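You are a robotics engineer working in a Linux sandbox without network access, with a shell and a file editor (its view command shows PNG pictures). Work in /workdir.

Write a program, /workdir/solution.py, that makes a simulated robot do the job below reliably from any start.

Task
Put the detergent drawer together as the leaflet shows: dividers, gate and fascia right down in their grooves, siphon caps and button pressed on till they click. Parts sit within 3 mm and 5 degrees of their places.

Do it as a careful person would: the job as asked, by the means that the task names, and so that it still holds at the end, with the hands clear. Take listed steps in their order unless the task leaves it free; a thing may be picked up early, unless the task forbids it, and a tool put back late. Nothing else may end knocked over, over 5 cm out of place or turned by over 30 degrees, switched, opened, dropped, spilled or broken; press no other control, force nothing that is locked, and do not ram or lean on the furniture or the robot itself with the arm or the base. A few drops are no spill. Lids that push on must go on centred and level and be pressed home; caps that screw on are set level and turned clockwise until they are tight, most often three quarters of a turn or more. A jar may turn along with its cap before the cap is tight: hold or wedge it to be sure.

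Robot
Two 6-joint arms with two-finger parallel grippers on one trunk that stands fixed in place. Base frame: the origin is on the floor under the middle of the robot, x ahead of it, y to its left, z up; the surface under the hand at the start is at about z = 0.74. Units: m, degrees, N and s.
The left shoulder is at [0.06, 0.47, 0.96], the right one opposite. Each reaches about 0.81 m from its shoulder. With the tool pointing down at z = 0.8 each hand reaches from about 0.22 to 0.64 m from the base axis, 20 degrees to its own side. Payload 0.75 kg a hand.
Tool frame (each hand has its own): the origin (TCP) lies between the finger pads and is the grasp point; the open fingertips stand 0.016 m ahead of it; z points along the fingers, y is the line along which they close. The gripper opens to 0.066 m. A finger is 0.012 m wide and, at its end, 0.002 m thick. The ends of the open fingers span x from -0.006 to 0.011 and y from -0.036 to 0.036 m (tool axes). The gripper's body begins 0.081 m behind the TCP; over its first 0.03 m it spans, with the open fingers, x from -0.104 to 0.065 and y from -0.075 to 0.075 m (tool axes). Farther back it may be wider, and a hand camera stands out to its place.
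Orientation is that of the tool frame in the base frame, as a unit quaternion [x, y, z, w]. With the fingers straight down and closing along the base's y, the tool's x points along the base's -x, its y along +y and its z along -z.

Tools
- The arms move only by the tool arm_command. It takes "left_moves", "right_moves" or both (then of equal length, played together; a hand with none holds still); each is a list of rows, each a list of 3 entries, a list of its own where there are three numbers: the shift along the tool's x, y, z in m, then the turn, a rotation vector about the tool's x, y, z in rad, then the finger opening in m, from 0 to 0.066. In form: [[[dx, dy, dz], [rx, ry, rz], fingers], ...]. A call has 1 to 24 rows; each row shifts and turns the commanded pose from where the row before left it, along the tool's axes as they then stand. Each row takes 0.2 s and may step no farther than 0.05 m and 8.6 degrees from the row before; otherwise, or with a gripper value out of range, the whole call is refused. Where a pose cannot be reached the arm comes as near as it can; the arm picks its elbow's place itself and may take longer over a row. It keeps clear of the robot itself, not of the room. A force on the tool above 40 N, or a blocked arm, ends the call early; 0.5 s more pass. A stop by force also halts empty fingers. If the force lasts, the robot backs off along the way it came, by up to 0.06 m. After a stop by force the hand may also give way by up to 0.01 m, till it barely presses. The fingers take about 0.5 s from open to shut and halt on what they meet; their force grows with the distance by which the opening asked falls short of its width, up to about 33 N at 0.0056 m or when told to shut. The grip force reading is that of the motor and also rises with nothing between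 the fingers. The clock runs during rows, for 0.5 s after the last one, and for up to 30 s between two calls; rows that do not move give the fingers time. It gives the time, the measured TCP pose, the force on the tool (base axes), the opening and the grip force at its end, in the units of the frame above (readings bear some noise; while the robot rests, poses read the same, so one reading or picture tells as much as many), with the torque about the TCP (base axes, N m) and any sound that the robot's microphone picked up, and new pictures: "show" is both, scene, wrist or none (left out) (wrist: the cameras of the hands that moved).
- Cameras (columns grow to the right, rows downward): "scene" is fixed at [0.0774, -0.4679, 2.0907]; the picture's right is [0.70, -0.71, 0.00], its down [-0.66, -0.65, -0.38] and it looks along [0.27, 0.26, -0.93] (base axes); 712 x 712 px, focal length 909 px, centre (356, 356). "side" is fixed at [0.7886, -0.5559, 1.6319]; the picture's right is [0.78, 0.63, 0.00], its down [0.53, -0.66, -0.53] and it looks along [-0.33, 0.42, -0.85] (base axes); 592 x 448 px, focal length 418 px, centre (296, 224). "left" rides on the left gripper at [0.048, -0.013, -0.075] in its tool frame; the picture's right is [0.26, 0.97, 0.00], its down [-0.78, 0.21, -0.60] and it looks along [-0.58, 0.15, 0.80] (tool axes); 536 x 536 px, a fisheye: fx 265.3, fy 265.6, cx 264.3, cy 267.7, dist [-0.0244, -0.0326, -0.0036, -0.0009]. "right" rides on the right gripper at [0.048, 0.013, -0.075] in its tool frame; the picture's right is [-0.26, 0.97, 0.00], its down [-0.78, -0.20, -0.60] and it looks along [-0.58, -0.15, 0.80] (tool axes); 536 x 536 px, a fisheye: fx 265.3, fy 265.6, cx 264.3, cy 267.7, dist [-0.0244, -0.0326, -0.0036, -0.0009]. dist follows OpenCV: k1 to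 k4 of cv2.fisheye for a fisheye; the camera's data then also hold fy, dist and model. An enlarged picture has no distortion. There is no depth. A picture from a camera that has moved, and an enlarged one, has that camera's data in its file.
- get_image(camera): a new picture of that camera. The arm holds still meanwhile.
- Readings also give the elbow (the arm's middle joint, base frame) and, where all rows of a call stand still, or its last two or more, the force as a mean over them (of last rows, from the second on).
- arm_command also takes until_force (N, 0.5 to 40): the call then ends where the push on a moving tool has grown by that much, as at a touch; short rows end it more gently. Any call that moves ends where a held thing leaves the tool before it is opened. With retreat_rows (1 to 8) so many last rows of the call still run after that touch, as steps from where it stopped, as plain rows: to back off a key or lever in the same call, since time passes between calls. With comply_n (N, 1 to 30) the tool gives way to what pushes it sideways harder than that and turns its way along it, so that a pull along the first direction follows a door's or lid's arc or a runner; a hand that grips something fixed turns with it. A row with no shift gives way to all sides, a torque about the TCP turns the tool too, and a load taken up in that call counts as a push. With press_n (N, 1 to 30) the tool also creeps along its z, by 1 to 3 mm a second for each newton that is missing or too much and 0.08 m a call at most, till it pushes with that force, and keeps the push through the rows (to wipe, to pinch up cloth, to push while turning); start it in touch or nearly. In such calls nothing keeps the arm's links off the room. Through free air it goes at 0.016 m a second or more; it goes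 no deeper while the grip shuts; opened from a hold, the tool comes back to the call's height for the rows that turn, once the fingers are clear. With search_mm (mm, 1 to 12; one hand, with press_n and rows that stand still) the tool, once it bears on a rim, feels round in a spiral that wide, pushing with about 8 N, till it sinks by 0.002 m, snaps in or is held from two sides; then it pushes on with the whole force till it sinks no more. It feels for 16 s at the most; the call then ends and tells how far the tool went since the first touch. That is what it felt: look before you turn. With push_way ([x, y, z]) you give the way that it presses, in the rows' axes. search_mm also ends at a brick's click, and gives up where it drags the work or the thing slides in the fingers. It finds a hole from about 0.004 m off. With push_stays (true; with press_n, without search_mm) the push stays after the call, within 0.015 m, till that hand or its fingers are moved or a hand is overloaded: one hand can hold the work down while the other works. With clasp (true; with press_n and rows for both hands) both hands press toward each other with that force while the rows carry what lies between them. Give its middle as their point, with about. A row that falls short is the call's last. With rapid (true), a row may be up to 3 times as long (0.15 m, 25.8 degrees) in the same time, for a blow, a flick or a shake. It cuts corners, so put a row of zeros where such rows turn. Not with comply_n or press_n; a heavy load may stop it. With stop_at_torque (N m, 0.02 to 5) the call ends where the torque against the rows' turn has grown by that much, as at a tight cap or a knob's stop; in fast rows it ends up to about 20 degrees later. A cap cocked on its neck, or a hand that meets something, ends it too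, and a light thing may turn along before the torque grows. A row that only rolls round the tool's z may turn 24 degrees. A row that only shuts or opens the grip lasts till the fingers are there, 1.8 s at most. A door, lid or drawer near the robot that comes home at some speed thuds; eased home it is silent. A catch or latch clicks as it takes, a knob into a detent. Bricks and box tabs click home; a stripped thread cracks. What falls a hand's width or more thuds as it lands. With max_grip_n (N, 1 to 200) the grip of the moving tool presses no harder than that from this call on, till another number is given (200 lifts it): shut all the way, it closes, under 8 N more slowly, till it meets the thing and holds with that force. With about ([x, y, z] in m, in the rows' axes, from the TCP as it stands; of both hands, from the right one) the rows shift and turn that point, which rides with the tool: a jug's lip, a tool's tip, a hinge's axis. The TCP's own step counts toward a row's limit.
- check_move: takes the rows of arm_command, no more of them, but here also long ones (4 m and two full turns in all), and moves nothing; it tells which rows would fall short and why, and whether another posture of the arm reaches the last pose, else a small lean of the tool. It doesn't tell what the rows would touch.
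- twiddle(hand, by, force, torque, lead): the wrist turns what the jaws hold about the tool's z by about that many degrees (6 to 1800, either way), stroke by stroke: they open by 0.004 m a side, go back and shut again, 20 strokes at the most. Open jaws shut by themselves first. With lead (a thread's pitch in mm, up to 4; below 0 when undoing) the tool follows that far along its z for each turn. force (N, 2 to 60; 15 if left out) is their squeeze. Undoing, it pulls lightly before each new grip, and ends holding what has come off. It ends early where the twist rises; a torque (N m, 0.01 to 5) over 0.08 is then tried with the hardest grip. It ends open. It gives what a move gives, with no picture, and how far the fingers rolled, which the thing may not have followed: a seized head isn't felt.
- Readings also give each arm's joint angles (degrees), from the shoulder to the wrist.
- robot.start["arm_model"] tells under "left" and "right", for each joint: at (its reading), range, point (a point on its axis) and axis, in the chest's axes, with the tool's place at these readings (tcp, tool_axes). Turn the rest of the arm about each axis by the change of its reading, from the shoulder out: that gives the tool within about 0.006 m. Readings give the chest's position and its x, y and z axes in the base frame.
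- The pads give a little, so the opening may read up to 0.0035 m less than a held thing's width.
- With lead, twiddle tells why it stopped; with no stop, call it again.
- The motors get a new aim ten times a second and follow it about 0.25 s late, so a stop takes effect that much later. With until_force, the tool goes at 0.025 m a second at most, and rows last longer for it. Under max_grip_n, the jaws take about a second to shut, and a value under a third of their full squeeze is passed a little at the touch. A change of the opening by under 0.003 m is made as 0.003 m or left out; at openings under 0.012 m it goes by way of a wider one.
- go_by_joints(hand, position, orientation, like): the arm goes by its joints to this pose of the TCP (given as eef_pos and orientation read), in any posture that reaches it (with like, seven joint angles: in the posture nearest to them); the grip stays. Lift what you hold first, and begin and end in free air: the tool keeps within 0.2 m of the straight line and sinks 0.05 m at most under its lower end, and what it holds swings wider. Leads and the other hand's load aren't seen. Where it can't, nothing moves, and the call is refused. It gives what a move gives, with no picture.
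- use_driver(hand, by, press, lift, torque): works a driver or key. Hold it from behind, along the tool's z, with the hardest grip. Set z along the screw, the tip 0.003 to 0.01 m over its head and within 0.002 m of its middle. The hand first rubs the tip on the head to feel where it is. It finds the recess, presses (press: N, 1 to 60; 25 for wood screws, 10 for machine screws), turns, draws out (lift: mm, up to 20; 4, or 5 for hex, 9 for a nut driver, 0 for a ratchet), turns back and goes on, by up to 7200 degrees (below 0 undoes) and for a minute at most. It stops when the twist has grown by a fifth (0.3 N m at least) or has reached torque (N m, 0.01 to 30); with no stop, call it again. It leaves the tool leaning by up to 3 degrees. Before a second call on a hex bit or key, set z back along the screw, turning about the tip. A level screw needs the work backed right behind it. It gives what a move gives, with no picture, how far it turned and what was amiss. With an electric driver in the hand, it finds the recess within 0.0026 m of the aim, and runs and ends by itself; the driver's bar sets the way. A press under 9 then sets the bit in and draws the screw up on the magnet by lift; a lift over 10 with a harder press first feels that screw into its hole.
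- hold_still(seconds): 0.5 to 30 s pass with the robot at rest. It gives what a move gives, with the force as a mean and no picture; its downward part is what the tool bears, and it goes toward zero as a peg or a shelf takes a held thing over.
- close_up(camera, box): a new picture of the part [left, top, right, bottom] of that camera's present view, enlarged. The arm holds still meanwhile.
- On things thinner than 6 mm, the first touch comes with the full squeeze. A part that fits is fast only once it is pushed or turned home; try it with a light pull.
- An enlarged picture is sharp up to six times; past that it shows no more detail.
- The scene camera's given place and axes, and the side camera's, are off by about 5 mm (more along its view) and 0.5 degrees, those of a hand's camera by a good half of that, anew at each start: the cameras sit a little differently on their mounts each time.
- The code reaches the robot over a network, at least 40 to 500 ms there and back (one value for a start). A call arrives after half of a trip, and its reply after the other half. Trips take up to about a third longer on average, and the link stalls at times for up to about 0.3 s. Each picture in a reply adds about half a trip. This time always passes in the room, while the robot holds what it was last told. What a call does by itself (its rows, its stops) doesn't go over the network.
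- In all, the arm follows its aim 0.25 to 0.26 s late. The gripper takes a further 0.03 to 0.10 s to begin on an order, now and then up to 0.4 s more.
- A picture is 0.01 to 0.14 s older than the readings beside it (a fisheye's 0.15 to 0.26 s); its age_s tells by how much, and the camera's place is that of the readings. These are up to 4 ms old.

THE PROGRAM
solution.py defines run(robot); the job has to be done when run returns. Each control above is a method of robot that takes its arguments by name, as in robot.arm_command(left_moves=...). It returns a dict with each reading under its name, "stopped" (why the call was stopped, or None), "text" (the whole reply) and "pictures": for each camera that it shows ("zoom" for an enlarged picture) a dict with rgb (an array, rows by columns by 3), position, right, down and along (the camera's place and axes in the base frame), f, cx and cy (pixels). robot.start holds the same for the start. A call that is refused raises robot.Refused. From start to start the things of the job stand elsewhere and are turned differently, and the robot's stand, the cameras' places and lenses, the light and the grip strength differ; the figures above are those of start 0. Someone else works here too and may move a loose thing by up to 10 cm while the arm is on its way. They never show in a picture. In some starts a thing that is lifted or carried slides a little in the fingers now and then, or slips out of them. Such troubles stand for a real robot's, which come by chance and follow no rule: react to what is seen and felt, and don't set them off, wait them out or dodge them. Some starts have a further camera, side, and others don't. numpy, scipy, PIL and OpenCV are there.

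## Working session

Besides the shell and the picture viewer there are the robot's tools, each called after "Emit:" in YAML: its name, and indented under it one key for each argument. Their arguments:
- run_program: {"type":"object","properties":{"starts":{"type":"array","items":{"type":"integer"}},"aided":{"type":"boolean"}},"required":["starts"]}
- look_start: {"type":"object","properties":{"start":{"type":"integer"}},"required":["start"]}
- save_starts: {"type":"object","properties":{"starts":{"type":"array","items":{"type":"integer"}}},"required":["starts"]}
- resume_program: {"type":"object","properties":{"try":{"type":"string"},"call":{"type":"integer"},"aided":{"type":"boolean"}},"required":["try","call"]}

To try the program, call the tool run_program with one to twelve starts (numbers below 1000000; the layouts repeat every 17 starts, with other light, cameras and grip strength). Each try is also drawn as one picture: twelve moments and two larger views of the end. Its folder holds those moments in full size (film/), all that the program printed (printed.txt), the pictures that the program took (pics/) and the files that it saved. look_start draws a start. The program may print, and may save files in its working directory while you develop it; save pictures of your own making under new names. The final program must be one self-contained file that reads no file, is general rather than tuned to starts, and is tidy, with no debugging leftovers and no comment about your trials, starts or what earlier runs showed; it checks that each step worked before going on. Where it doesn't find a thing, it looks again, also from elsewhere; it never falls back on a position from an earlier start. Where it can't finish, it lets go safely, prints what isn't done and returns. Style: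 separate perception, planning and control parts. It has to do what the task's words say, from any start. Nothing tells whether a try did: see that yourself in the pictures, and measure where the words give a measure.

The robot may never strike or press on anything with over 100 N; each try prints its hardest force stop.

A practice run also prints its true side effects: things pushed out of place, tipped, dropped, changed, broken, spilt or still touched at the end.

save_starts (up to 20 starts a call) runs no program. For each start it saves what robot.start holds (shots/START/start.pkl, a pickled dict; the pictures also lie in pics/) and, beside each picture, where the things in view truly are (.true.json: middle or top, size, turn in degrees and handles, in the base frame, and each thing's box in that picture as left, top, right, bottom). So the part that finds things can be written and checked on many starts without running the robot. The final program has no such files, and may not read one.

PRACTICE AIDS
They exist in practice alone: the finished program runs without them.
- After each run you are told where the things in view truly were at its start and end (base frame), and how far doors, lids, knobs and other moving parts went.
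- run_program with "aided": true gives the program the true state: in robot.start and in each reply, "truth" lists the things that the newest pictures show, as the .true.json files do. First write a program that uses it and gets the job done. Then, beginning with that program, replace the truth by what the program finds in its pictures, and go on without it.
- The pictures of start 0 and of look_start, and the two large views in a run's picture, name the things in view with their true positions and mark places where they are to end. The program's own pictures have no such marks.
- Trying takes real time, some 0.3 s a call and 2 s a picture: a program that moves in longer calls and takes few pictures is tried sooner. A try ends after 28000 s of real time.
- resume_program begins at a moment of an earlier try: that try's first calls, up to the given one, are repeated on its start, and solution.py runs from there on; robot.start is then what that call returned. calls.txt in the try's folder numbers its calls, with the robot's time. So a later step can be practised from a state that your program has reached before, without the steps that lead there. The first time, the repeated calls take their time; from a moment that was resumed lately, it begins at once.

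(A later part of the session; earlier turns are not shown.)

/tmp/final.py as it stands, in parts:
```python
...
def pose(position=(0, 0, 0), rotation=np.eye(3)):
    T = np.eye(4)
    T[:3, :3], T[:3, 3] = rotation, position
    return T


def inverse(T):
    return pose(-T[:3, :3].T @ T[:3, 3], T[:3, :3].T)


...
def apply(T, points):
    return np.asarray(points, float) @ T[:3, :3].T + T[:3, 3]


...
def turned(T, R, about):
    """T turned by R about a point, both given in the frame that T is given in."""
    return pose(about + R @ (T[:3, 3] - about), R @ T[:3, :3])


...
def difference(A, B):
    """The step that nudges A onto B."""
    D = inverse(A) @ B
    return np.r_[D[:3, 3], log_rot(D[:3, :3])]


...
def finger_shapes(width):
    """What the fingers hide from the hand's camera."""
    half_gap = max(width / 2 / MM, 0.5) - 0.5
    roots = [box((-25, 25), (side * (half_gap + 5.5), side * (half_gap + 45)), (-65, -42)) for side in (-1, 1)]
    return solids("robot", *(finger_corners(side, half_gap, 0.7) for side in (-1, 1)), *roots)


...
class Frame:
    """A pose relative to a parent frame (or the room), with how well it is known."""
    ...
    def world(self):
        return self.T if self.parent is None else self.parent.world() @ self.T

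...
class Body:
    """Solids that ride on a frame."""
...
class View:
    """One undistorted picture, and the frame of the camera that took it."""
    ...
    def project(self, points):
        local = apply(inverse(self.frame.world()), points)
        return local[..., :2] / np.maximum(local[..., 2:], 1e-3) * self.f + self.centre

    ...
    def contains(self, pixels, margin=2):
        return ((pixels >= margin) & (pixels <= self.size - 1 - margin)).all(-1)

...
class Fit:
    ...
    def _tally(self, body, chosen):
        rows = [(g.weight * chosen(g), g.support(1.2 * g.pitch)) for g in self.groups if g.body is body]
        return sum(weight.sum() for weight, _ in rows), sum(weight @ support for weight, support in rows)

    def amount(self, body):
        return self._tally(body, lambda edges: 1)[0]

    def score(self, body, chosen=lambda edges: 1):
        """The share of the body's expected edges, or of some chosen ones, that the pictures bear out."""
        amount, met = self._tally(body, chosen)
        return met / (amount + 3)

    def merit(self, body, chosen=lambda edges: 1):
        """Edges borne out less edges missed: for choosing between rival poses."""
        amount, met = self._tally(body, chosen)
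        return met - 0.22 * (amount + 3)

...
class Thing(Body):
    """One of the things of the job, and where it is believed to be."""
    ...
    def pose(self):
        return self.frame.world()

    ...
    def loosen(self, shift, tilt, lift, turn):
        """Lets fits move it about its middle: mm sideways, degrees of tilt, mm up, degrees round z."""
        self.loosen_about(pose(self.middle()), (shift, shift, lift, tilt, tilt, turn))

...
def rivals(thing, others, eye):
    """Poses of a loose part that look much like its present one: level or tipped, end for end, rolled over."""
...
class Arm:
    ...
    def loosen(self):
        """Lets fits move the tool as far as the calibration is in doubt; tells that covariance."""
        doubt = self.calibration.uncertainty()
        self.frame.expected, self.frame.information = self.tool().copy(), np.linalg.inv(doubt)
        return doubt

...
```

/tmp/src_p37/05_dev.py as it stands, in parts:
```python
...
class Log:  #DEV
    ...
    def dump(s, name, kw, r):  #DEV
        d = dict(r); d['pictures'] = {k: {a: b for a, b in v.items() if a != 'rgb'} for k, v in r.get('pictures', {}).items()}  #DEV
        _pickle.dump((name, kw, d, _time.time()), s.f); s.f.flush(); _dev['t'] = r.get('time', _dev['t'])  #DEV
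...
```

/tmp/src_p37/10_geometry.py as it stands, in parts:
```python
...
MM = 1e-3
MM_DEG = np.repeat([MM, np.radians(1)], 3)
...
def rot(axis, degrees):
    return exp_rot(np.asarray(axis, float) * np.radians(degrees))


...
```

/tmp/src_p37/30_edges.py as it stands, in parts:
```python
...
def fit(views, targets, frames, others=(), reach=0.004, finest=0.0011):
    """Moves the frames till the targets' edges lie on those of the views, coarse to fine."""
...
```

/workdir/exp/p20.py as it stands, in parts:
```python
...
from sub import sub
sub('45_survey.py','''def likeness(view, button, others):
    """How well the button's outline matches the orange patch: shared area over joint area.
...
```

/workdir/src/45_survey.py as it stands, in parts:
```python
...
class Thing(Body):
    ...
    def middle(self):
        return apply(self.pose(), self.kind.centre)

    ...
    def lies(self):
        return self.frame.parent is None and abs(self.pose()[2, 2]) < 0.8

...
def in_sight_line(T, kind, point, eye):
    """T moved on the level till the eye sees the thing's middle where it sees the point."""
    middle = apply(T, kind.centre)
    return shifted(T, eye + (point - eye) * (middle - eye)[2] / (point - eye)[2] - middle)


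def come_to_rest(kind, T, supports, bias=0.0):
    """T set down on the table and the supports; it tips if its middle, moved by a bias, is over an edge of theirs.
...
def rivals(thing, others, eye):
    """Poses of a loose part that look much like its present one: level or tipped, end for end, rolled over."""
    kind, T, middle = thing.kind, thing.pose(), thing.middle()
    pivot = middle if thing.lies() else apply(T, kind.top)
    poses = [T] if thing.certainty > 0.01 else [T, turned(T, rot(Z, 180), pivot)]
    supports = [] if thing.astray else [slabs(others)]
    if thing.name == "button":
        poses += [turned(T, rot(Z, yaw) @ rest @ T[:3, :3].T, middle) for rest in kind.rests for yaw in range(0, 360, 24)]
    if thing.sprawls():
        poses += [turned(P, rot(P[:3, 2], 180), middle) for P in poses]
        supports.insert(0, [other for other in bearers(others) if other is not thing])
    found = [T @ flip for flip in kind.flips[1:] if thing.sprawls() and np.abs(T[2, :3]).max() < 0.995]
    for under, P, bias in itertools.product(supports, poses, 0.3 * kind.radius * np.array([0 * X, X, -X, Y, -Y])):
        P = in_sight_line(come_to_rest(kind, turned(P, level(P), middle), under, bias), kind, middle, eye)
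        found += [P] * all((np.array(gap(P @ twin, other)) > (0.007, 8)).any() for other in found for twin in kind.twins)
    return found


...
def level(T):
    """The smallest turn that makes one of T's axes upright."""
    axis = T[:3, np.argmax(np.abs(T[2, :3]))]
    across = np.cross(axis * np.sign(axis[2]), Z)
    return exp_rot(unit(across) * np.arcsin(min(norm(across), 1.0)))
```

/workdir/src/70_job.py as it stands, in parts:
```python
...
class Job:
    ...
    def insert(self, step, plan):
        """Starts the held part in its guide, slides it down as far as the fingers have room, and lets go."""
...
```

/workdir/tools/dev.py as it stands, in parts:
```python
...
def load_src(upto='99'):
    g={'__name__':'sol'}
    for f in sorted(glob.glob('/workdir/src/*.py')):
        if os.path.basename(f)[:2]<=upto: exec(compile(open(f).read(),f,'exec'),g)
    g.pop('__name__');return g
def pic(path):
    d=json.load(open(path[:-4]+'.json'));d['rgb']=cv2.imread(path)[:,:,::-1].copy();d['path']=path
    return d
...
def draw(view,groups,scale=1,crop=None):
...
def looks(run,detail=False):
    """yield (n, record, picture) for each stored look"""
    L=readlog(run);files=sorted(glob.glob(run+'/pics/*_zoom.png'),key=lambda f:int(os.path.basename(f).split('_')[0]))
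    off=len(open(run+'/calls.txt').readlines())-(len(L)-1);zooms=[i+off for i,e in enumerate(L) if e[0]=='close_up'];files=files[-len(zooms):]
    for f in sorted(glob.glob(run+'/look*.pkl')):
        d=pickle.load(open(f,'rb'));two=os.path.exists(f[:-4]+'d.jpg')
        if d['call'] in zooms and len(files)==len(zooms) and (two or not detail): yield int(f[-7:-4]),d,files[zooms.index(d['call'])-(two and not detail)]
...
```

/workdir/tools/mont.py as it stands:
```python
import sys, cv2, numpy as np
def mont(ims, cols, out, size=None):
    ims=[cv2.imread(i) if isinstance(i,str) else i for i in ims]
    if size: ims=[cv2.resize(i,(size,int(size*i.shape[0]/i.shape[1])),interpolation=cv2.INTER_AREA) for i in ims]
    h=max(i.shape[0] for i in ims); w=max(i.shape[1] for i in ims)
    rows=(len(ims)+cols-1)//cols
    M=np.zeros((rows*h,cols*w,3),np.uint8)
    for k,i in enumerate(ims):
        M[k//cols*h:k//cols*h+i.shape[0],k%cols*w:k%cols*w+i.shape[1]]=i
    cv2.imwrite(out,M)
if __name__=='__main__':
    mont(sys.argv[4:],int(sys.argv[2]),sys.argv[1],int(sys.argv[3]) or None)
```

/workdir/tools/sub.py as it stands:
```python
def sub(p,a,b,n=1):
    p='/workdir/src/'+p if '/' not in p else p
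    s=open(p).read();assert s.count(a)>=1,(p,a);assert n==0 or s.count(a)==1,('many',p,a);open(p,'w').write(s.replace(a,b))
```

```bash
cd /workdir && cat > exp/face1.py <<'E'
import sys; sys.path.insert(0,'/workdir/tools')
from dev import *
G=load_src(); globals().update(G)
def scene(d,f):
    p=pic(f); view=View(p,Frame(d['camera']))
    if d['tool'] is not None: view.blockers=[Body(finger_shapes(d['width']),Frame(d['tool']))]
    things=[]
    for name,T,held,seated in d['things']:
        t=Thing(name,T); t.seated=seated; t.washeld=held; things.append(t)
    return view,things
if __name__=='__main__':
  ims=[]
  for run,ns in (('053_start138',(125,126,127)),('053_start140',(120,121,122))):
    for n,d,f in looks('/workdir/runs/'+run):
        if n not in ns: continue
        view,things=scene(d,f); t=[t for t in things if t.name=='fascia'][0]
        T=t.pose(); R=rivals(t,things,view.frame.world()[:3,3]); print(run,n,len(R))
        for P in [T]+R:
            t.frame.T=P; t.loosen(8,3,1,8)
            o=fit([view],[t],[t.frame],things,0.003)
            print('   ',difference(T,P)/MM_DEG,difference(P,t.frame.T)/MM_DEG,'amount %.0f merit %.1f score %.2f'%(o.amount(t),o.merit(t),o.score(t)))
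            if n in(125,121) : ims.append(draw(view,o.groups,1.5))
  cv2.imwrite('/workdir/view/a.png',np.hstack([cv2.resize(i,(640,640)) for i in ims[:4]]))
E
export OMP_NUM_THREADS=1 OPENBLAS_NUM_THREADS=1; python3 exp/face1.py
```

```text
053_start138 125 2
    [0. 0. 0. 0. 0. 0.] [-0.31 -0.92  0.38 -1.54  0.3   0.07] amount 81 merit 28.4 score 0.56
    [ 2.53  1.76 -1.19  2.67 -4.12  0.  ] [-1.9  -1.    0.5  -1.2   3.59 -0.07] amount 81 merit 27.3 score 0.54
    [ -2.46   1.77  -1.55  -6.47  -4.2  179.83] [ 4.11  0.63  0.52  0.49  0.23 -0.08] amount 64 merit 22.3 score 0.56
053_start138 126 2
    [0. 0. 0. 0. 0. 0.] [-0.    0.01 -0.04  0.04 -0.01 -0.01] amount 229 merit 61.4 score 0.48
    [-0.19  0.64 -1.03  0.86  0.11 -0.  ] [ 0.19 -0.6   0.92 -0.7  -0.14 -0.03] amount 229 merit 61.8 score 0.49
    [ -5.19   0.65  -1.03   0.18  -1.36 179.99] [-2.22  1.84  1.66  3.55  2.97  0.85] amount 180 merit -14.1 score 0.14
053_start138 127 2
    [0. 0. 0. 0. 0. 0.] [ 0.01  0.01 -0.06  0.07 -0.02 -0.01] amount 222 merit 63.5 score 0.50
    [ 0.01  0.57 -0.73  0.76 -0.11 -0.  ] [ 0.01 -0.52  0.6  -0.56  0.08 -0.03] amount 222 merit 63.0 score 0.50
    [ -4.99   0.57  -0.75  -0.18  -1.2  180.  ] [-2.14  0.1   0.32 -0.66  0.09  0.7 ] amount 152 merit -6.6 score 0.18
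053_start140 120 2
    [0. 0. 0. 0. 0. 0.] [-0.09 -0.44  0.33 -0.72  0.11  0.05] amount 96 merit 28.9 score 0.51
    [ 1.53  0.96 -1.35  1.2  -2.56  0.  ] [-1.17 -0.34  0.65 -0.08  2.2  -0.07] amount 95 merit 25.6 score 0.48
    [ -3.41   0.8   -1.98  -4.18  -1.31 179.94] [ 4.08 -1.06  0.45 -2.79 -0.52  1.11] amount 81 merit -1.5 score 0.20
053_start140 121 2
    [0. 0. 0. 0. 0. 0.] [ 0.   -0.   -0.03  0.02 -0.01 -0.  ] amount 168 merit 37.8 score 0.44
    [-0.21  0.67 -1.25  0.78  0.14  0.  ] [ 0.18 -0.64  1.06 -0.58 -0.15 -0.03] amount 168 merit 37.7 score 0.44
    [ -5.12   0.52  -1.66  -0.12  -0.66 180.  ] [ 0.67 -0.11  0.78 -1.64 -0.76 -0.29] amount 122 merit -25.0 score 0.02
053_start140 122 2
    [0. 0. 0. 0. 0. 0.] [-0.    0.   -0.02  0.03 -0.   -0.  ] amount 165 merit 34.5 score 0.42
    [ 0.15  0.64 -1.18  0.7  -0.4   0.  ] [-0.01 -0.56  0.96 -0.32  0.26 -0.06] amount 165 merit 34.7 score 0.43
    [ -3.34   0.32  -1.63  -4.59  -0.1  179.92] [ 4.76 -0.24  1.07 -1.93 -2.75 -0.18] amount 139 merit -21.7 score 0.07
```

```bash
cd /workdir && cp -r src /tmp/src_p40 && cat > /tmp/p41.py <<'E'
import sys; sys.path.insert(0,'/workdir/tools')
from sub import sub
sub('45_survey.py',"""        P = in_sight_line(come_to_rest(kind, turned(P, level(P), middle), under, bias), kind, middle, eye)
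""","""        P = in_sight_line(come_to_rest(kind, turned(P, level(P), middle), under, bias), kind, apply(P, kind.centre), eye)
""")
E
python3 /tmp/p41.py; cat > exp/face2.py <<'E'
import sys; sys.path.insert(0,'/workdir/exp')
from face1 import *
part=int(sys.argv[1]); out=[]
runs=sorted(glob.glob('/workdir/runs/0[345]*_start*'))[part::2]
for run in runs:
    if not os.path.exists(run+'/log.pkl'): continue
    try: L=list(looks(run))
    except Exception as e: continue
    for n,d,f in L:
        fs=[x for x in d['things'] if x[0]=='fascia']
        if not fs: continue
        view,things=scene(d,f); t=[t for t in things if t.name=='fascia'][0]
        if not view.contains(view.project(t.middle()),20): continue
        T=t.pose(); eye=apply(inverse(T),view.frame.world()[:3,3])/MM
        if norm(eye)>300: continue
        row=[]
        for P in (T, T@pose((-0.012,0,0),rot(Z,180))):
            t.frame.T=P; t.loosen(1,1,1,1)
            try: o=fit([view],[t],[t.frame],things,0.002,0.0008)
            except Exception: row=None;break
            ch=lambda e: e.points[:,0]>0.0005
            cho=lambda e: (e.points[:,0]>0.0005)*e.outline
            rec=lambda e: (np.abs(e.points[:,1])<0.0425)*(e.points[:,2]>0.0135)*(e.points[:,2]<0.0365)*(e.points[:,0]<-0.003)
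            row.append([o._tally(t,c) for c in (lambda e:1,ch,cho,rec)])
        if row: out.append((os.path.basename(run),n,t.washeld,t.seated,t.lies(),eye,np.array(row),f))
pickle.dump(out,open('/tmp/face%d.pkl'%part,'wb')); print(len(out))
E
export OMP_NUM_THREADS=1 OPENBLAS_NUM_THREADS=1; python3 exp/face1.py; (python3 exp/face2.py 0 & python3 exp/face2.py 1; wait)
```

```text
053_start138 125 2
    [0. 0. 0. 0. 0. 0.] [-0.31 -0.92  0.38 -1.54  0.3   0.07] amount 81 merit 28.4 score 0.56
    [ 2.53  1.76 -1.19  2.67 -4.12  0.  ] [-1.9  -1.    0.5  -1.2   3.59 -0.07] amount 81 merit 27.3 score 0.54
    [ -4.43   5.07  -1.54  -6.47  -4.2  179.83] [ 2.24  4.13  0.61  0.88  0.1  -0.08] amount 72 merit 26.8 score 0.58
053_start138 126 2
    [0. 0. 0. 0. 0. 0.] [-0.    0.01 -0.04  0.04 -0.01 -0.01] amount 229 merit 61.4 score 0.48
    [-0.19  0.64 -1.03  0.86  0.11 -0.  ] [ 0.19 -0.6   0.92 -0.7  -0.14 -0.03] amount 229 merit 61.8 score 0.49
    [-12.38   1.71  -1.     0.18  -1.36 179.99] [-0.38  1.56  0.84  0.44  0.15 -0.07] amount 199 merit 80.6 score 0.62
053_start138 127 2
    [0. 0. 0. 0. 0. 0.] [ 0.01  0.01 -0.06  0.07 -0.02 -0.01] amount 222 merit 63.5 score 0.50
    [ 0.01  0.57 -0.73  0.76 -0.11 -0.  ] [ 0.01 -0.52  0.6  -0.56  0.08 -0.03] amount 222 merit 63.0 score 0.50
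    [-11.89   1.51  -0.75  -0.18  -1.2  180.  ] [-0.28  1.36  0.58  0.37  0.22 -0.07] amount 206 merit 87.6 score 0.64
053_start140 120 2
    [0. 0. 0. 0. 0. 0.] [-0.09 -0.44  0.33 -0.72  0.11  0.05] amount 96 merit 28.9 score 0.51
    [ 1.53  0.96 -1.35  1.2  -2.56  0.  ] [-1.17 -0.34  0.65 -0.08  2.2  -0.07] amount 95 merit 25.6 score 0.48
    [ -7.12   2.37  -2.12  -4.18  -1.31 179.94] [ 1.33  1.8   1.04 -0.24  0.31 -0.07] amount 89 merit 32.6 score 0.58
053_start140 121 2
    [0. 0. 0. 0. 0. 0.] [ 0.   -0.   -0.03  0.02 -0.01 -0.  ] amount 168 merit 37.8 score 0.44
    [-0.21  0.67 -1.25  0.78  0.14  0.  ] [ 0.18 -0.64  1.06 -0.58 -0.15 -0.03] amount 168 merit 37.7 score 0.44
    [-12.18   1.56  -1.64  -0.12  -0.66 180.  ] [-0.29  1.37  1.21 -0.3   0.08 -0.12] amount 159 merit 56.7 score 0.57
053_start140 122 2
    [0. 0. 0. 0. 0. 0.] [-0.    0.   -0.02  0.03 -0.   -0.  ] amount 165 merit 34.5 score 0.42
    [ 0.15  0.64 -1.18  0.7  -0.4   0.  ] [-0.01 -0.56  0.96 -0.32  0.26 -0.06] amount 165 merit 34.7 score 0.43
    [ -9.73   1.26  -1.68  -4.59  -0.1  179.92] [ 1.59  1.07  1.33 -0.69 -2.37 -0.15] amount 145 merit 52.5 score 0.58
761
903
```

```bash
cd /workdir && cat > exp/face3.py <<'E'
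import pickle,numpy as np
np.set_printoptions(precision=2,suppress=True,linewidth=170)
D=pickle.load(open('/tmp/face0.pkl','rb'))+pickle.load(open('/tmp/face1.pkl','rb'))
rows=[]
for run,n,held,seated,lies,eye,r,f in D:
    if run in('053_start138','053_start140'): r=r[::-1]; eye=np.array([-12-eye[0],-eye[1],eye[2]])
    sc=r[:,0,1]/(r[:,0,0]+3)
    if sc.max()<0.35: continue
    m=r[:,:,1]-0.22*r[:,:,0]
    m2=r[:,:,1]-0.35*r[:,:,0]
    rows.append((run,n,held,seated,lies,eye,r,sc,m[0]-m[1],m2[0]-m2[1],r[:,0,0].mean()))
print(len(rows))
for lab,sel in (('loose',lambda x:not x[2] and not x[3] and not x[4]),('lies',lambda x:x[4] and not x[2]),('held',lambda x:x[2]),('seated',lambda x:x[3])):
    R=[x for x in rows if sel(x)]
    print(lab,len(R))
    for k,name in enumerate(('all','ch','cho','rec')):
        for j in (8,9):
            v=np.array([x[j][k] for x in R]); print('   ',name,j,'wrong %.3f'%(v<0).mean(),np.percentile(v,(0,1,5,25,50)))
    v=np.array([x[9][1]+x[9][3] for x in R]); print('    ch+rec wrong %.3f'%(v<0).mean(),np.percentile(v,(0,1,5,25,50)))
    v=np.array([x[7][0]-x[7][1] for x in R]); print('    score wrong %.3f'%(v<0).mean(),np.percentile(v,(0,1,5,25,50)))
    for x in sorted(R,key=lambda x:x[9][1]+x[9][3])[:8]: print('      ',x[0],x[1],x[5].round(),x[7],x[8],x[9])
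E
python3 exp/face3.py
```

```text
1600
loose 682
    all 8 wrong 0.022 [-14.62  -1.41   2.26   9.87  17.39]
    all 9 wrong 0.023 [-19.8   -4.21   2.25   8.69  15.76]
    ch 8 wrong 0.025 [-28.03  -6.02   1.4    6.54  15.77]
    ch 9 wrong 0.056 [-28.6   -5.07  -0.29   4.88  12.48]
    cho 8 wrong 0.060 [-27.32  -4.74  -0.18   1.25   6.72]
    cho 9 wrong 0.116 [-27.7   -2.97  -0.76   0.93   5.37]
    rec 8 wrong 0.406 [-11.    -7.02  -3.73  -1.08   0.35]
    rec 9 wrong 0.211 [-10.76  -6.48  -2.63   0.08   1.73]
    ch+rec wrong 0.031 [-24.23  -4.72   1.4    6.84  16.42]
    score wrong 0.045 [-0.16 -0.06  0.    0.06  0.11]
       046_start13 84 [ -5. -18. 177.] [0.39 0.3 ] [ 13.59 -28.03 -27.32   2.75] [ 12.88 -28.6  -27.7    4.37]
       047_start123 137 [ 44. -70. 141.] [0.39 0.55] [-14.07  -9.21  -1.56   0.95] [-19.8  -15.39  -2.91   2.7 ]
       046_start8 72 [143.  36. 205.] [0.23 0.39] [-14.62  -5.36  -0.88  -5.02] [-15.37  -8.53  -1.39  -1.97]
       038_start69 105 [ -0. -27. 169.] [0.38 0.48] [-11.83  -4.62  -3.25  -1.48] [-14.73  -9.52  -7.35  -0.36]
       046_start8 76 [-20. -92. 180.] [0.4  0.34] [  6.03 -13.62 -11.39   1.3 ] [ 9.02 -7.97 -7.28 -0.86]
       046_start8 95 [-21. -79. 189.] [0.39 0.34] [  4.19 -13.52 -10.94   1.5 ] [ 7.11 -8.1  -6.98 -0.57]
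       049_start134 120 [-17.   3. 183.] [0.58 0.52] [ 10.27 -10.62  -9.13  -0.06] [10.58 -3.43 -3.25 -2.21]
       053_start138 127 [-21.  20. 175.] [0.64 0.5 ] [24.26 -6.4  -6.4  -1.88] [26.42  0.63 -2.57 -5.14]
lies 141
    all 8 wrong 0.035 [-39.55 -38.93   0.87  10.04  20.81]
    all 9 wrong 0.043 [-38.42 -38.23   1.23  11.2   22.95]
    ch 8 wrong 0.021 [-15.85 -13.55   0.64   4.48   9.04]
    ch 9 wrong 0.085 [-10.95  -7.86  -1.24   4.61  10.3 ]
    cho 8 wrong 0.156 [-8.77 -6.39 -2.48  0.22  1.35]
    cho 9 wrong 0.135 [-7.46 -7.   -3.41  0.68  2.02]
    rec 8 wrong 0.135 [-12.84 -11.74  -3.06   3.58   8.64]
    rec 9 wrong 0.177 [-20.44 -18.75  -9.37   3.86  12.41]
    ch+rec wrong 0.043 [-28.25 -27.87   0.55   8.09  20.36]
    score wrong 0.043 [-0.18 -0.17  0.01  0.12  0.18]
       045_start103 182 [-88.  46. -79.] [0.59 0.76] [-38.81 -13.54  -2.13 -12.84] [-38.1   -7.81  -3.41 -20.44]
       045_start103 185 [-88.  45. -78.] [0.59 0.77] [-39.01 -13.56  -2.14 -12.77] [-38.31  -7.9   -3.42 -20.34]
       045_start103 179 [-50.  44. -62.] [0.59 0.75] [-39.55 -15.85  -5.55 -10.19] [-38.42 -10.95  -7.27 -16.36]
       045_start103 183 [-176.   72.   -0.] [0.75 0.74] [-1.9   0.17 -1.16 -2.73] [-1.39  1.76 -0.96 -4.35]
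       045_start103 180 [-176.   71.    1.] [0.74 0.75] [-1.4   0.42 -1.23 -2.81] [-1.17  2.21 -1.02 -4.47]
       045_start103 177 [-179.   71.   13.] [0.77 0.7 ] [ 0.6   1.35 -1.23 -2.44] [ 1.75  3.77 -1.02 -3.89]
       053_start141 15 [-197. -149.  -86.] [0.56 0.49] [0.51 0.28 0.   0.  ] [0.81 0.44 0.   0.  ]
       051_start10 61 [171. -45.  19.] [0.7  0.78] [0.87 1.18 0.88 0.47] [-0.27 -0.2   0.5   0.76]
held 631
    all 8 wrong 0.059 [-22.76 -16.7   -2.27   9.39  14.19]
    all 9 wrong 0.071 [-25.06 -18.48  -4.89   7.51  12.71]
    ch 8 wrong 0.062 [-14.94  -8.77  -0.81   8.25  13.76]
    ch 9 wrong 0.108 [-24.11 -20.46  -5.63   6.41  10.93]
    cho 8 wrong 0.078 [-8.75 -5.86 -1.59  4.83  9.19]
    cho 9 wrong 0.111 [-14.19  -9.53  -3.9    4.73   8.08]
    rec 8 wrong 0.521 [-7.09 -3.41 -2.22 -1.16 -0.1 ]
    rec 9 wrong 0.333 [-5.35 -3.15 -1.59 -0.34  0.46]
    ch+rec wrong 0.067 [-16.19  -8.67  -1.75   6.98  12.11]
    score wrong 0.106 [-0.16 -0.14 -0.04  0.03  0.07]
       046_start0 104 [  7.  33. 145.] [0.39 0.4 ] [ -0.54 -14.94  -8.75   3.8 ] [ -3.21 -24.11 -14.19   7.92]
       046_start2 134 [  8.  -7. 155.] [0.29 0.35] [-13.55 -13.61  -8.62   3.62] [-15.01 -22.12 -13.84   8.  ]
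       046_start0 102 [  7.  33. 146.] [0.4 0.4] [  1.73 -11.98  -5.9    2.98] [ -0.18 -21.64 -11.64   7.74]
       046_start0 120 [  8.  39. 143.] [0.36 0.38] [ -1.76 -12.42  -5.77   6.84] [ -4.03 -22.36 -11.67  11.5 ]
       046_start0 213 [  5.  64. 129.] [0.39 0.42] [-2.77 -8.46 -5.66  2.38] [ -4.74 -15.82  -9.15   6.14]
       046_start0 118 [  7.  38. 143.] [0.36 0.39] [ -4.54 -10.7   -5.08   7.18] [ -6.86 -21.45 -12.14  12.29]
       038_start69 110 [  6. -34. 147.] [0.56 0.71] [-14.41  -8.88  -6.41   0.68] [-16.41 -11.25  -6.38   2.48]
       038_start69 114 [  6. -34. 147.] [0.57 0.72] [-12.88  -8.53  -6.94   0.7 ] [-15.16 -10.89  -6.91   2.43]
seated 146
    all 8 wrong 0.007 [-7.03  1.36  3.58  7.34  9.9 ]
    all 9 wrong 0.021 [-6.15 -4.65  2.25  5.88  8.55]
    ch 8 wrong 0.212 [-15.02  -9.88  -6.67   0.74   5.22]
    ch 9 wrong 0.199 [-12.43  -6.    -3.07   1.39   4.43]
    cho 8 wrong 0.397 [-14.67 -10.83  -7.67  -2.23   3.17]
    cho 9 wrong 0.308 [-12.27  -6.81  -4.29  -0.86   3.52]
    rec 8 wrong 0.281 [-7.37 -5.77 -4.25 -0.13  0.  ]
    rec 9 wrong 0.288 [-6.07 -4.71 -2.76 -0.3   0.  ]
    ch+rec wrong 0.247 [-16.39  -7.09  -4.39   0.32   4.43]
    score wrong 0.267 [-0.19 -0.1  -0.06 -0.    0.05]
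       038_start69 124 [  2. -37. 180.] [0.73 0.77] [ -7.03 -15.02 -14.67  -5.05] [ -6.15 -12.43 -12.27  -3.96]
       053_start139 167 [-18. -36. 195.] [0.82 0.66] [  7.74 -11.71 -12.74  -0.1 ] [ 9.57 -7.09 -8.31 -1.3 ]
       039_start100 134 [-20.   9. 191.] [0.68 0.53] [11.6  -7.3  -7.66 -0.43] [12.46 -4.04 -4.98 -1.47]
       049_start130 132 [-19. -47. 174.] [0.73 0.57] [ 9.02 -6.8  -7.68 -0.92] [11.11 -2.87 -4.14 -2.4 ]
       045_start117 188 [-23. -46. 199.] [0.8  0.64] [ 7.44 -7.66 -7.2   0.82] [ 8.88 -4.46 -4.91 -0.58]
       049_start130 131 [-20. -48. 198.] [0.74 0.55] [10.53 -7.31 -8.05 -0.21] [12.33 -3.42 -4.34 -1.42]
       053_start139 169 [-19. -37. 195.] [0.8  0.57] [16.32 -7.5  -8.51 -0.2 ] [18.13 -3.22 -4.55 -1.59]
       053_start136 131 [  8. -77. 142.] [0.62 0.81] [ 3.   -1.01 -3.28  0.  ] [-4.16 -4.68 -2.72  0.  ]
```

```bash
cd /workdir && cat >> exp/face3.py <<'E'
print('=====')
R=[x for x in rows if not x[4] and not x[0].startswith('046')]
for lab,sel in (('loose',lambda x:not x[2] and not x[3]),('held',lambda x:x[2]),('seated',lambda x:x[3])):
  for lo,hi in ((-1,-.5),(-.5,-.3),(-.3,-.15),(-.15,0),(0,.15),(.15,.3),(.3,.5),(.5,1)):
    S=[x for x in R if sel(x) and lo<(x[5][0]+6)/np.linalg.norm(x[5]-(-6,0,35))<=hi]
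    if S:
        v=np.array([x[8][0]/x[10] for x in S]); o=np.argsort(v)[:3]
        print(lab,lo,hi,len(S),np.percentile(v,(0,2,10,50)),[(S[i][0][:3]+S[i][0][9:],S[i][1],round(S[i][10])) for i in o])
import collections
by=collections.defaultdict(list)
for x in R: by[x[0],('held' if x[2] else 'seated' if x[3] else 'loose')].append(round(x[8][0]/x[10],2))
for k in sorted(by):
    if min(by[k])<0.01: print(k,' '.join('%.2f'%v for v in by[k]))
E
python3 exp/face3.py | sed -n '/=====/,$p'
```

```text
=====
loose -1 -0.5 33 [0.03 0.04 0.1  0.17] [('045106', 35, 113), ('045117', 38, 26), ('045108', 19, 95)]
loose -0.5 -0.3 18 [-0.01 -0.    0.06  0.12] [('049134', 15, 19), ('039100', 15, 20), ('0516', 57, 41)]
loose -0.3 -0.15 3 [-0.    0.    0.01  0.06] [('03869', 103, 146), ('047124', 163, 144), ('0516', 123, 125)]
loose -0.15 0 21 [-0.02 -0.02  0.03  0.06] [('053140', 120, 84), ('039100', 123, 81), ('053138', 125, 82)]
loose 0 0.15 220 [-0.08  0.05  0.08  0.16] [('03869', 105, 152), ('047125', 35, 179), ('047125', 34, 187)]
loose 0.15 0.3 8 [0.01 0.01 0.03 0.08] [('0510', 74, 56), ('045103', 38, 61), ('05112', 103, 126)]
loose 0.3 0.5 58 [-0.09  0.03  0.06  0.15] [('047123', 137, 156), ('049132', 15, 65), ('049131', 29, 170)]
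loose 0.5 1 159 [-0.12  0.04  0.13  0.21] [('049130', 14, 4), ('053136', 51, 8), ('053142', 52, 21)]
held -0.5 -0.3 4 [0.11 0.11 0.12 0.16] [('0516', 122, 172), ('03855', 115, 224), ('045117', 161, 196)]
held -0.3 -0.15 3 [0.14 0.15 0.15 0.18] [('047123', 136, 192), ('047124', 162, 193), ('05112', 92, 150)]
held -0.15 0 36 [0.05 0.07 0.1  0.14] [('053140', 123, 123), ('049134', 122, 79), ('053140', 127, 107)]
held 0 0.15 336 [-0.12 -0.1   0.04  0.11] [('03869', 111, 147), ('03869', 115, 147), ('03869', 112, 146)]
held 0.3 0.5 2 [0.24 0.24 0.24 0.24] [('05110', 65, 184), ('05114', 95, 240)]
held 0.5 1 2 [0.18 0.18 0.2  0.25] [('05114', 84, 93), ('0513', 91, 94)]
seated -0.15 0 13 [0.08 0.08 0.08 0.12] [('053138', 134, 87), ('049134', 139, 85), ('053139', 167, 93)]
seated 0 0.15 117 [-0.08  0.02  0.05  0.12] [('03869', 124, 93), ('0510', 123, 122), ('047127', 203, 76)]
('038_start69', 'held') -0.09 -0.10 -0.09 -0.11 -0.10 -0.12 -0.12 -0.12 -0.09 -0.12 -0.07 -0.06 -0.09 -0.06 -0.06 -0.05 -0.11 -0.08
('038_start69', 'loose') 0.10 0.17 0.11 -0.00 0.06 -0.08
('038_start69', 'seated') -0.08
('039_start100', 'loose') 0.00 0.17 0.21 -0.01 0.13 0.12
('047_start123', 'loose') -0.09 0.24 0.11 0.10
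('049_start130', 'loose') -0.12 0.18 0.23 0.19 0.06 0.13 0.13
('049_start134', 'loose') -0.01 0.15 0.24 0.15 0.05 0.06
('051_start12', 'held') 0.07 0.21 0.08 0.07 0.00 0.06 0.07 0.08 0.09 0.11
('053_start136', 'loose') 0.15 0.18 0.10 0.21 0.25 0.16 0.21 0.36 -0.11 0.32 0.21 0.17
('053_start140', 'loose') 0.14 0.12 0.13 -0.02 0.12 0.12
```

```bash
cd /workdir && grep -n "END_FOR_END" src/*.py && grep -n "certainty" src/*.py && grep -n "def plan_again" -A28 src/55_stations.py && grep -n "def plan_next" -A45 src/55_stations.py
```

```text
src/27_gripper.py:79:END_FOR_END = pose((0, 0, 0.04), rot(Y, 180))
src/27_gripper.py:92:            [(END_FOR_END @ T, width, room, 3, False) for T, width, room, *_ in pinches((0, 0, 29), Y, 16, 5, BY_15)]],
src/45_survey.py:452:        cap.frame.T, cap.certainty = cap.frame.T @ END_FOR_END, -cap.certainty
src/45_survey.py:454:            cap.grip, cap.as_gripped, cap.may_seat = END_FOR_END @ cap.grip, cap.as_gripped @ END_FOR_END, False
src/35_calibration.py:55:    def uncertainty(self):
src/35_calibration.py:61:        A, prior = self._basis(self.q), self.uncertainty()
src/45_survey.py:11:        self.seated, self.may_seat, self.astray, self.certainty, self.score = False, True, False, 0.0, 0.0
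src/45_survey.py:411:    poses = [T] if thing.certainty > 0.01 else [T, turned(T, rot(Z, 180), pivot)]
src/45_survey.py:447:        ratio = evenness(view, T, height) if weight > 0.5 * cap.certainty and outlined > 0.3 else None
src/45_survey.py:449:            cap.certainty += outward * (2 * ramp(ratio, holed, whole) - 1) * weight
src/45_survey.py:450:            note("cap end", height, round(ratio, 2), round(facing, 2), round(outlined, 2), round(weight, 2), round(cap.certainty, 2))  #DEV
src/45_survey.py:451:    if cap.certainty < 0:
src/45_survey.py:452:        cap.frame.T, cap.certainty = cap.frame.T @ END_FOR_END, -cap.certainty
src/60_arm.py:34:        doubt = self.calibration.uncertainty()
src/70_job.py:80:            if cap.certainty < 0.7:
304:def plan_again(world, plan, step):
305-    """The plan brought up to date with what was seen since; None if it has lost much of its worth."""
306-    relief = Relief(world.obstacles(but=[plan.thing]))
307-    choices = choices_for([plan.arm], [plan.thing], world.obstacles())
308-    if step:
309-        fresh = plan_move(choices, world.drawer.pose() @ step.seat, relief, step.release)
310-    else:
311-        fresh = plan_move(choices, plan.goal, relief, 0.002, by_sight=False)
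312-    return fresh if fresh and fresh.quality > plan.quality - 3 else None
313-
314-
315-def plan_putting_away(world, arm):
316-    """The best free spot on which to put what an arm holds; askew if it has turned too far between the pads."""
317-    kind, relief = arm.holds.kind, Relief(world.obstacles())
318-    choices, closing = choices_for([arm], [arm.holds], []), arm.holds.frame.T[1, :3]
319-    offers = []
320-    for tilt, rest in itertools.product(range(-180, 180, 15), kind.rests):
321-        R = rest @ rot(closing, tilt)
322-        tool = pose(rotation=R) @ inverse(arm.holds.frame.T)
323-        offers += [(abs(tilt) + lean(tool) / 2, R)] * int(level_enough(tool, 50))
324-    for limit, (_, R) in itertools.product((0.002, 0.02), sorted(offers, key=lambda offer: offer[0])):
325-        goals, quality = free_spots(world, relief, kind, R)
326-        quality += reach_quality(arm, goals @ inverse(arm.holds.frame.T))
327-        for row in np.argsort(-quality)[:20]:
328-            plan = plan_move(choices, goals[row], relief, limit, by_sight=False)
329-            if plan:
330-                return plan
331-    raise Trouble("there is no room to lay down the %s" % arm.holds.name)
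332-
252:def plan_next(world, arms, steps, step, done_before):
253-    """What to do next for a step, and the plan: "seat" its part, "slide" the drawer, "set down" or "clear" a part."""
254-    def want(step):
255-        anywhere = world.obstacles(but=world.with_parts(world.drawer))
256-        return step, choices_for(arms, world.loose(step.name), anywhere), as_far_as(steps, step), arms
257-
258-    choices, step_relief = choices_for(arms, world.loose(step.name), world.obstacles()), as_far_as(steps, step)
259-    plan, stations = plan_seating(world, arms, step, world.drawer.pose()), Stations(world)
260-    quality = stations.qualities(*want(step))
261-    if step.name == "fascia" and stations.room_for_fascia(step, world.drawer.pose()[None]) == -np.inf and done_before.count("slide") < 4:
262-        plan = None
263-    if not plan:
264-        quality[stations.here] = -np.inf
265-    if any(choice.thing.astray for choice in choices):
266-        detour = None if plan else plan_setting_down(arms, step, choices, step_relief, world)
267-        if plan or detour:
268-            return ("seat", plan) if plan else ("set down", detour)
269-    note("next", step.name, plan and round(plan.quality, 1), quality[stations.here].round(1), "best", quality.max().round(1))  #DEV
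270-    if quality.max() < POOR and "clear" not in done_before:
271-        detour = plan_clearing(world, arms, steps, step)
272-        if detour:
273-            return "clear", detour
274-    if quality.max() < POOR and choices and "set down" not in done_before:
275-        detour = plan_setting_down(arms, step, choices, step_relief, world)
276-        if detour and detour.quality > quality.max() + 1.5:
277-            return "set down", detour
278-    if quality[stations.here] < quality.max() - 2.5 and not (plan and "slide" in done_before):
279-        qualities = [quality] + [stations.qualities(*want(later)) for later in steps[steps.index(step) + 1:]]
280-        slide = plan_sliding(world, arms, step, stations, qualities)
281-        if slide:
282-            return "slide", slide
283-    if plan:
284-        return "seat", plan
285-    detour = choices and plan_setting_down(arms, step, choices, step_relief, world)
286-    if not detour and choices and choices[0].thing.held:
287-        detour = plan_putting_away(world, choices[0].arm)
288-    detour = detour or plan_clearing(world, arms, steps, step)
289-    if not detour:
290-        raise Trouble("there is no way to get the %s to its place" % step.name)
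291-    return "set down", detour
292-
293-
294-def plan_freeing(world, arms, step):
295-    """A way to slide the drawer off whatever may be under its fascia; or None."""
296-    stations = Stations(world)
297-    room = stations.room_for_fascia(step, stations.poses) - np.where(stations.crowding < 100, 0, np.inf)
```

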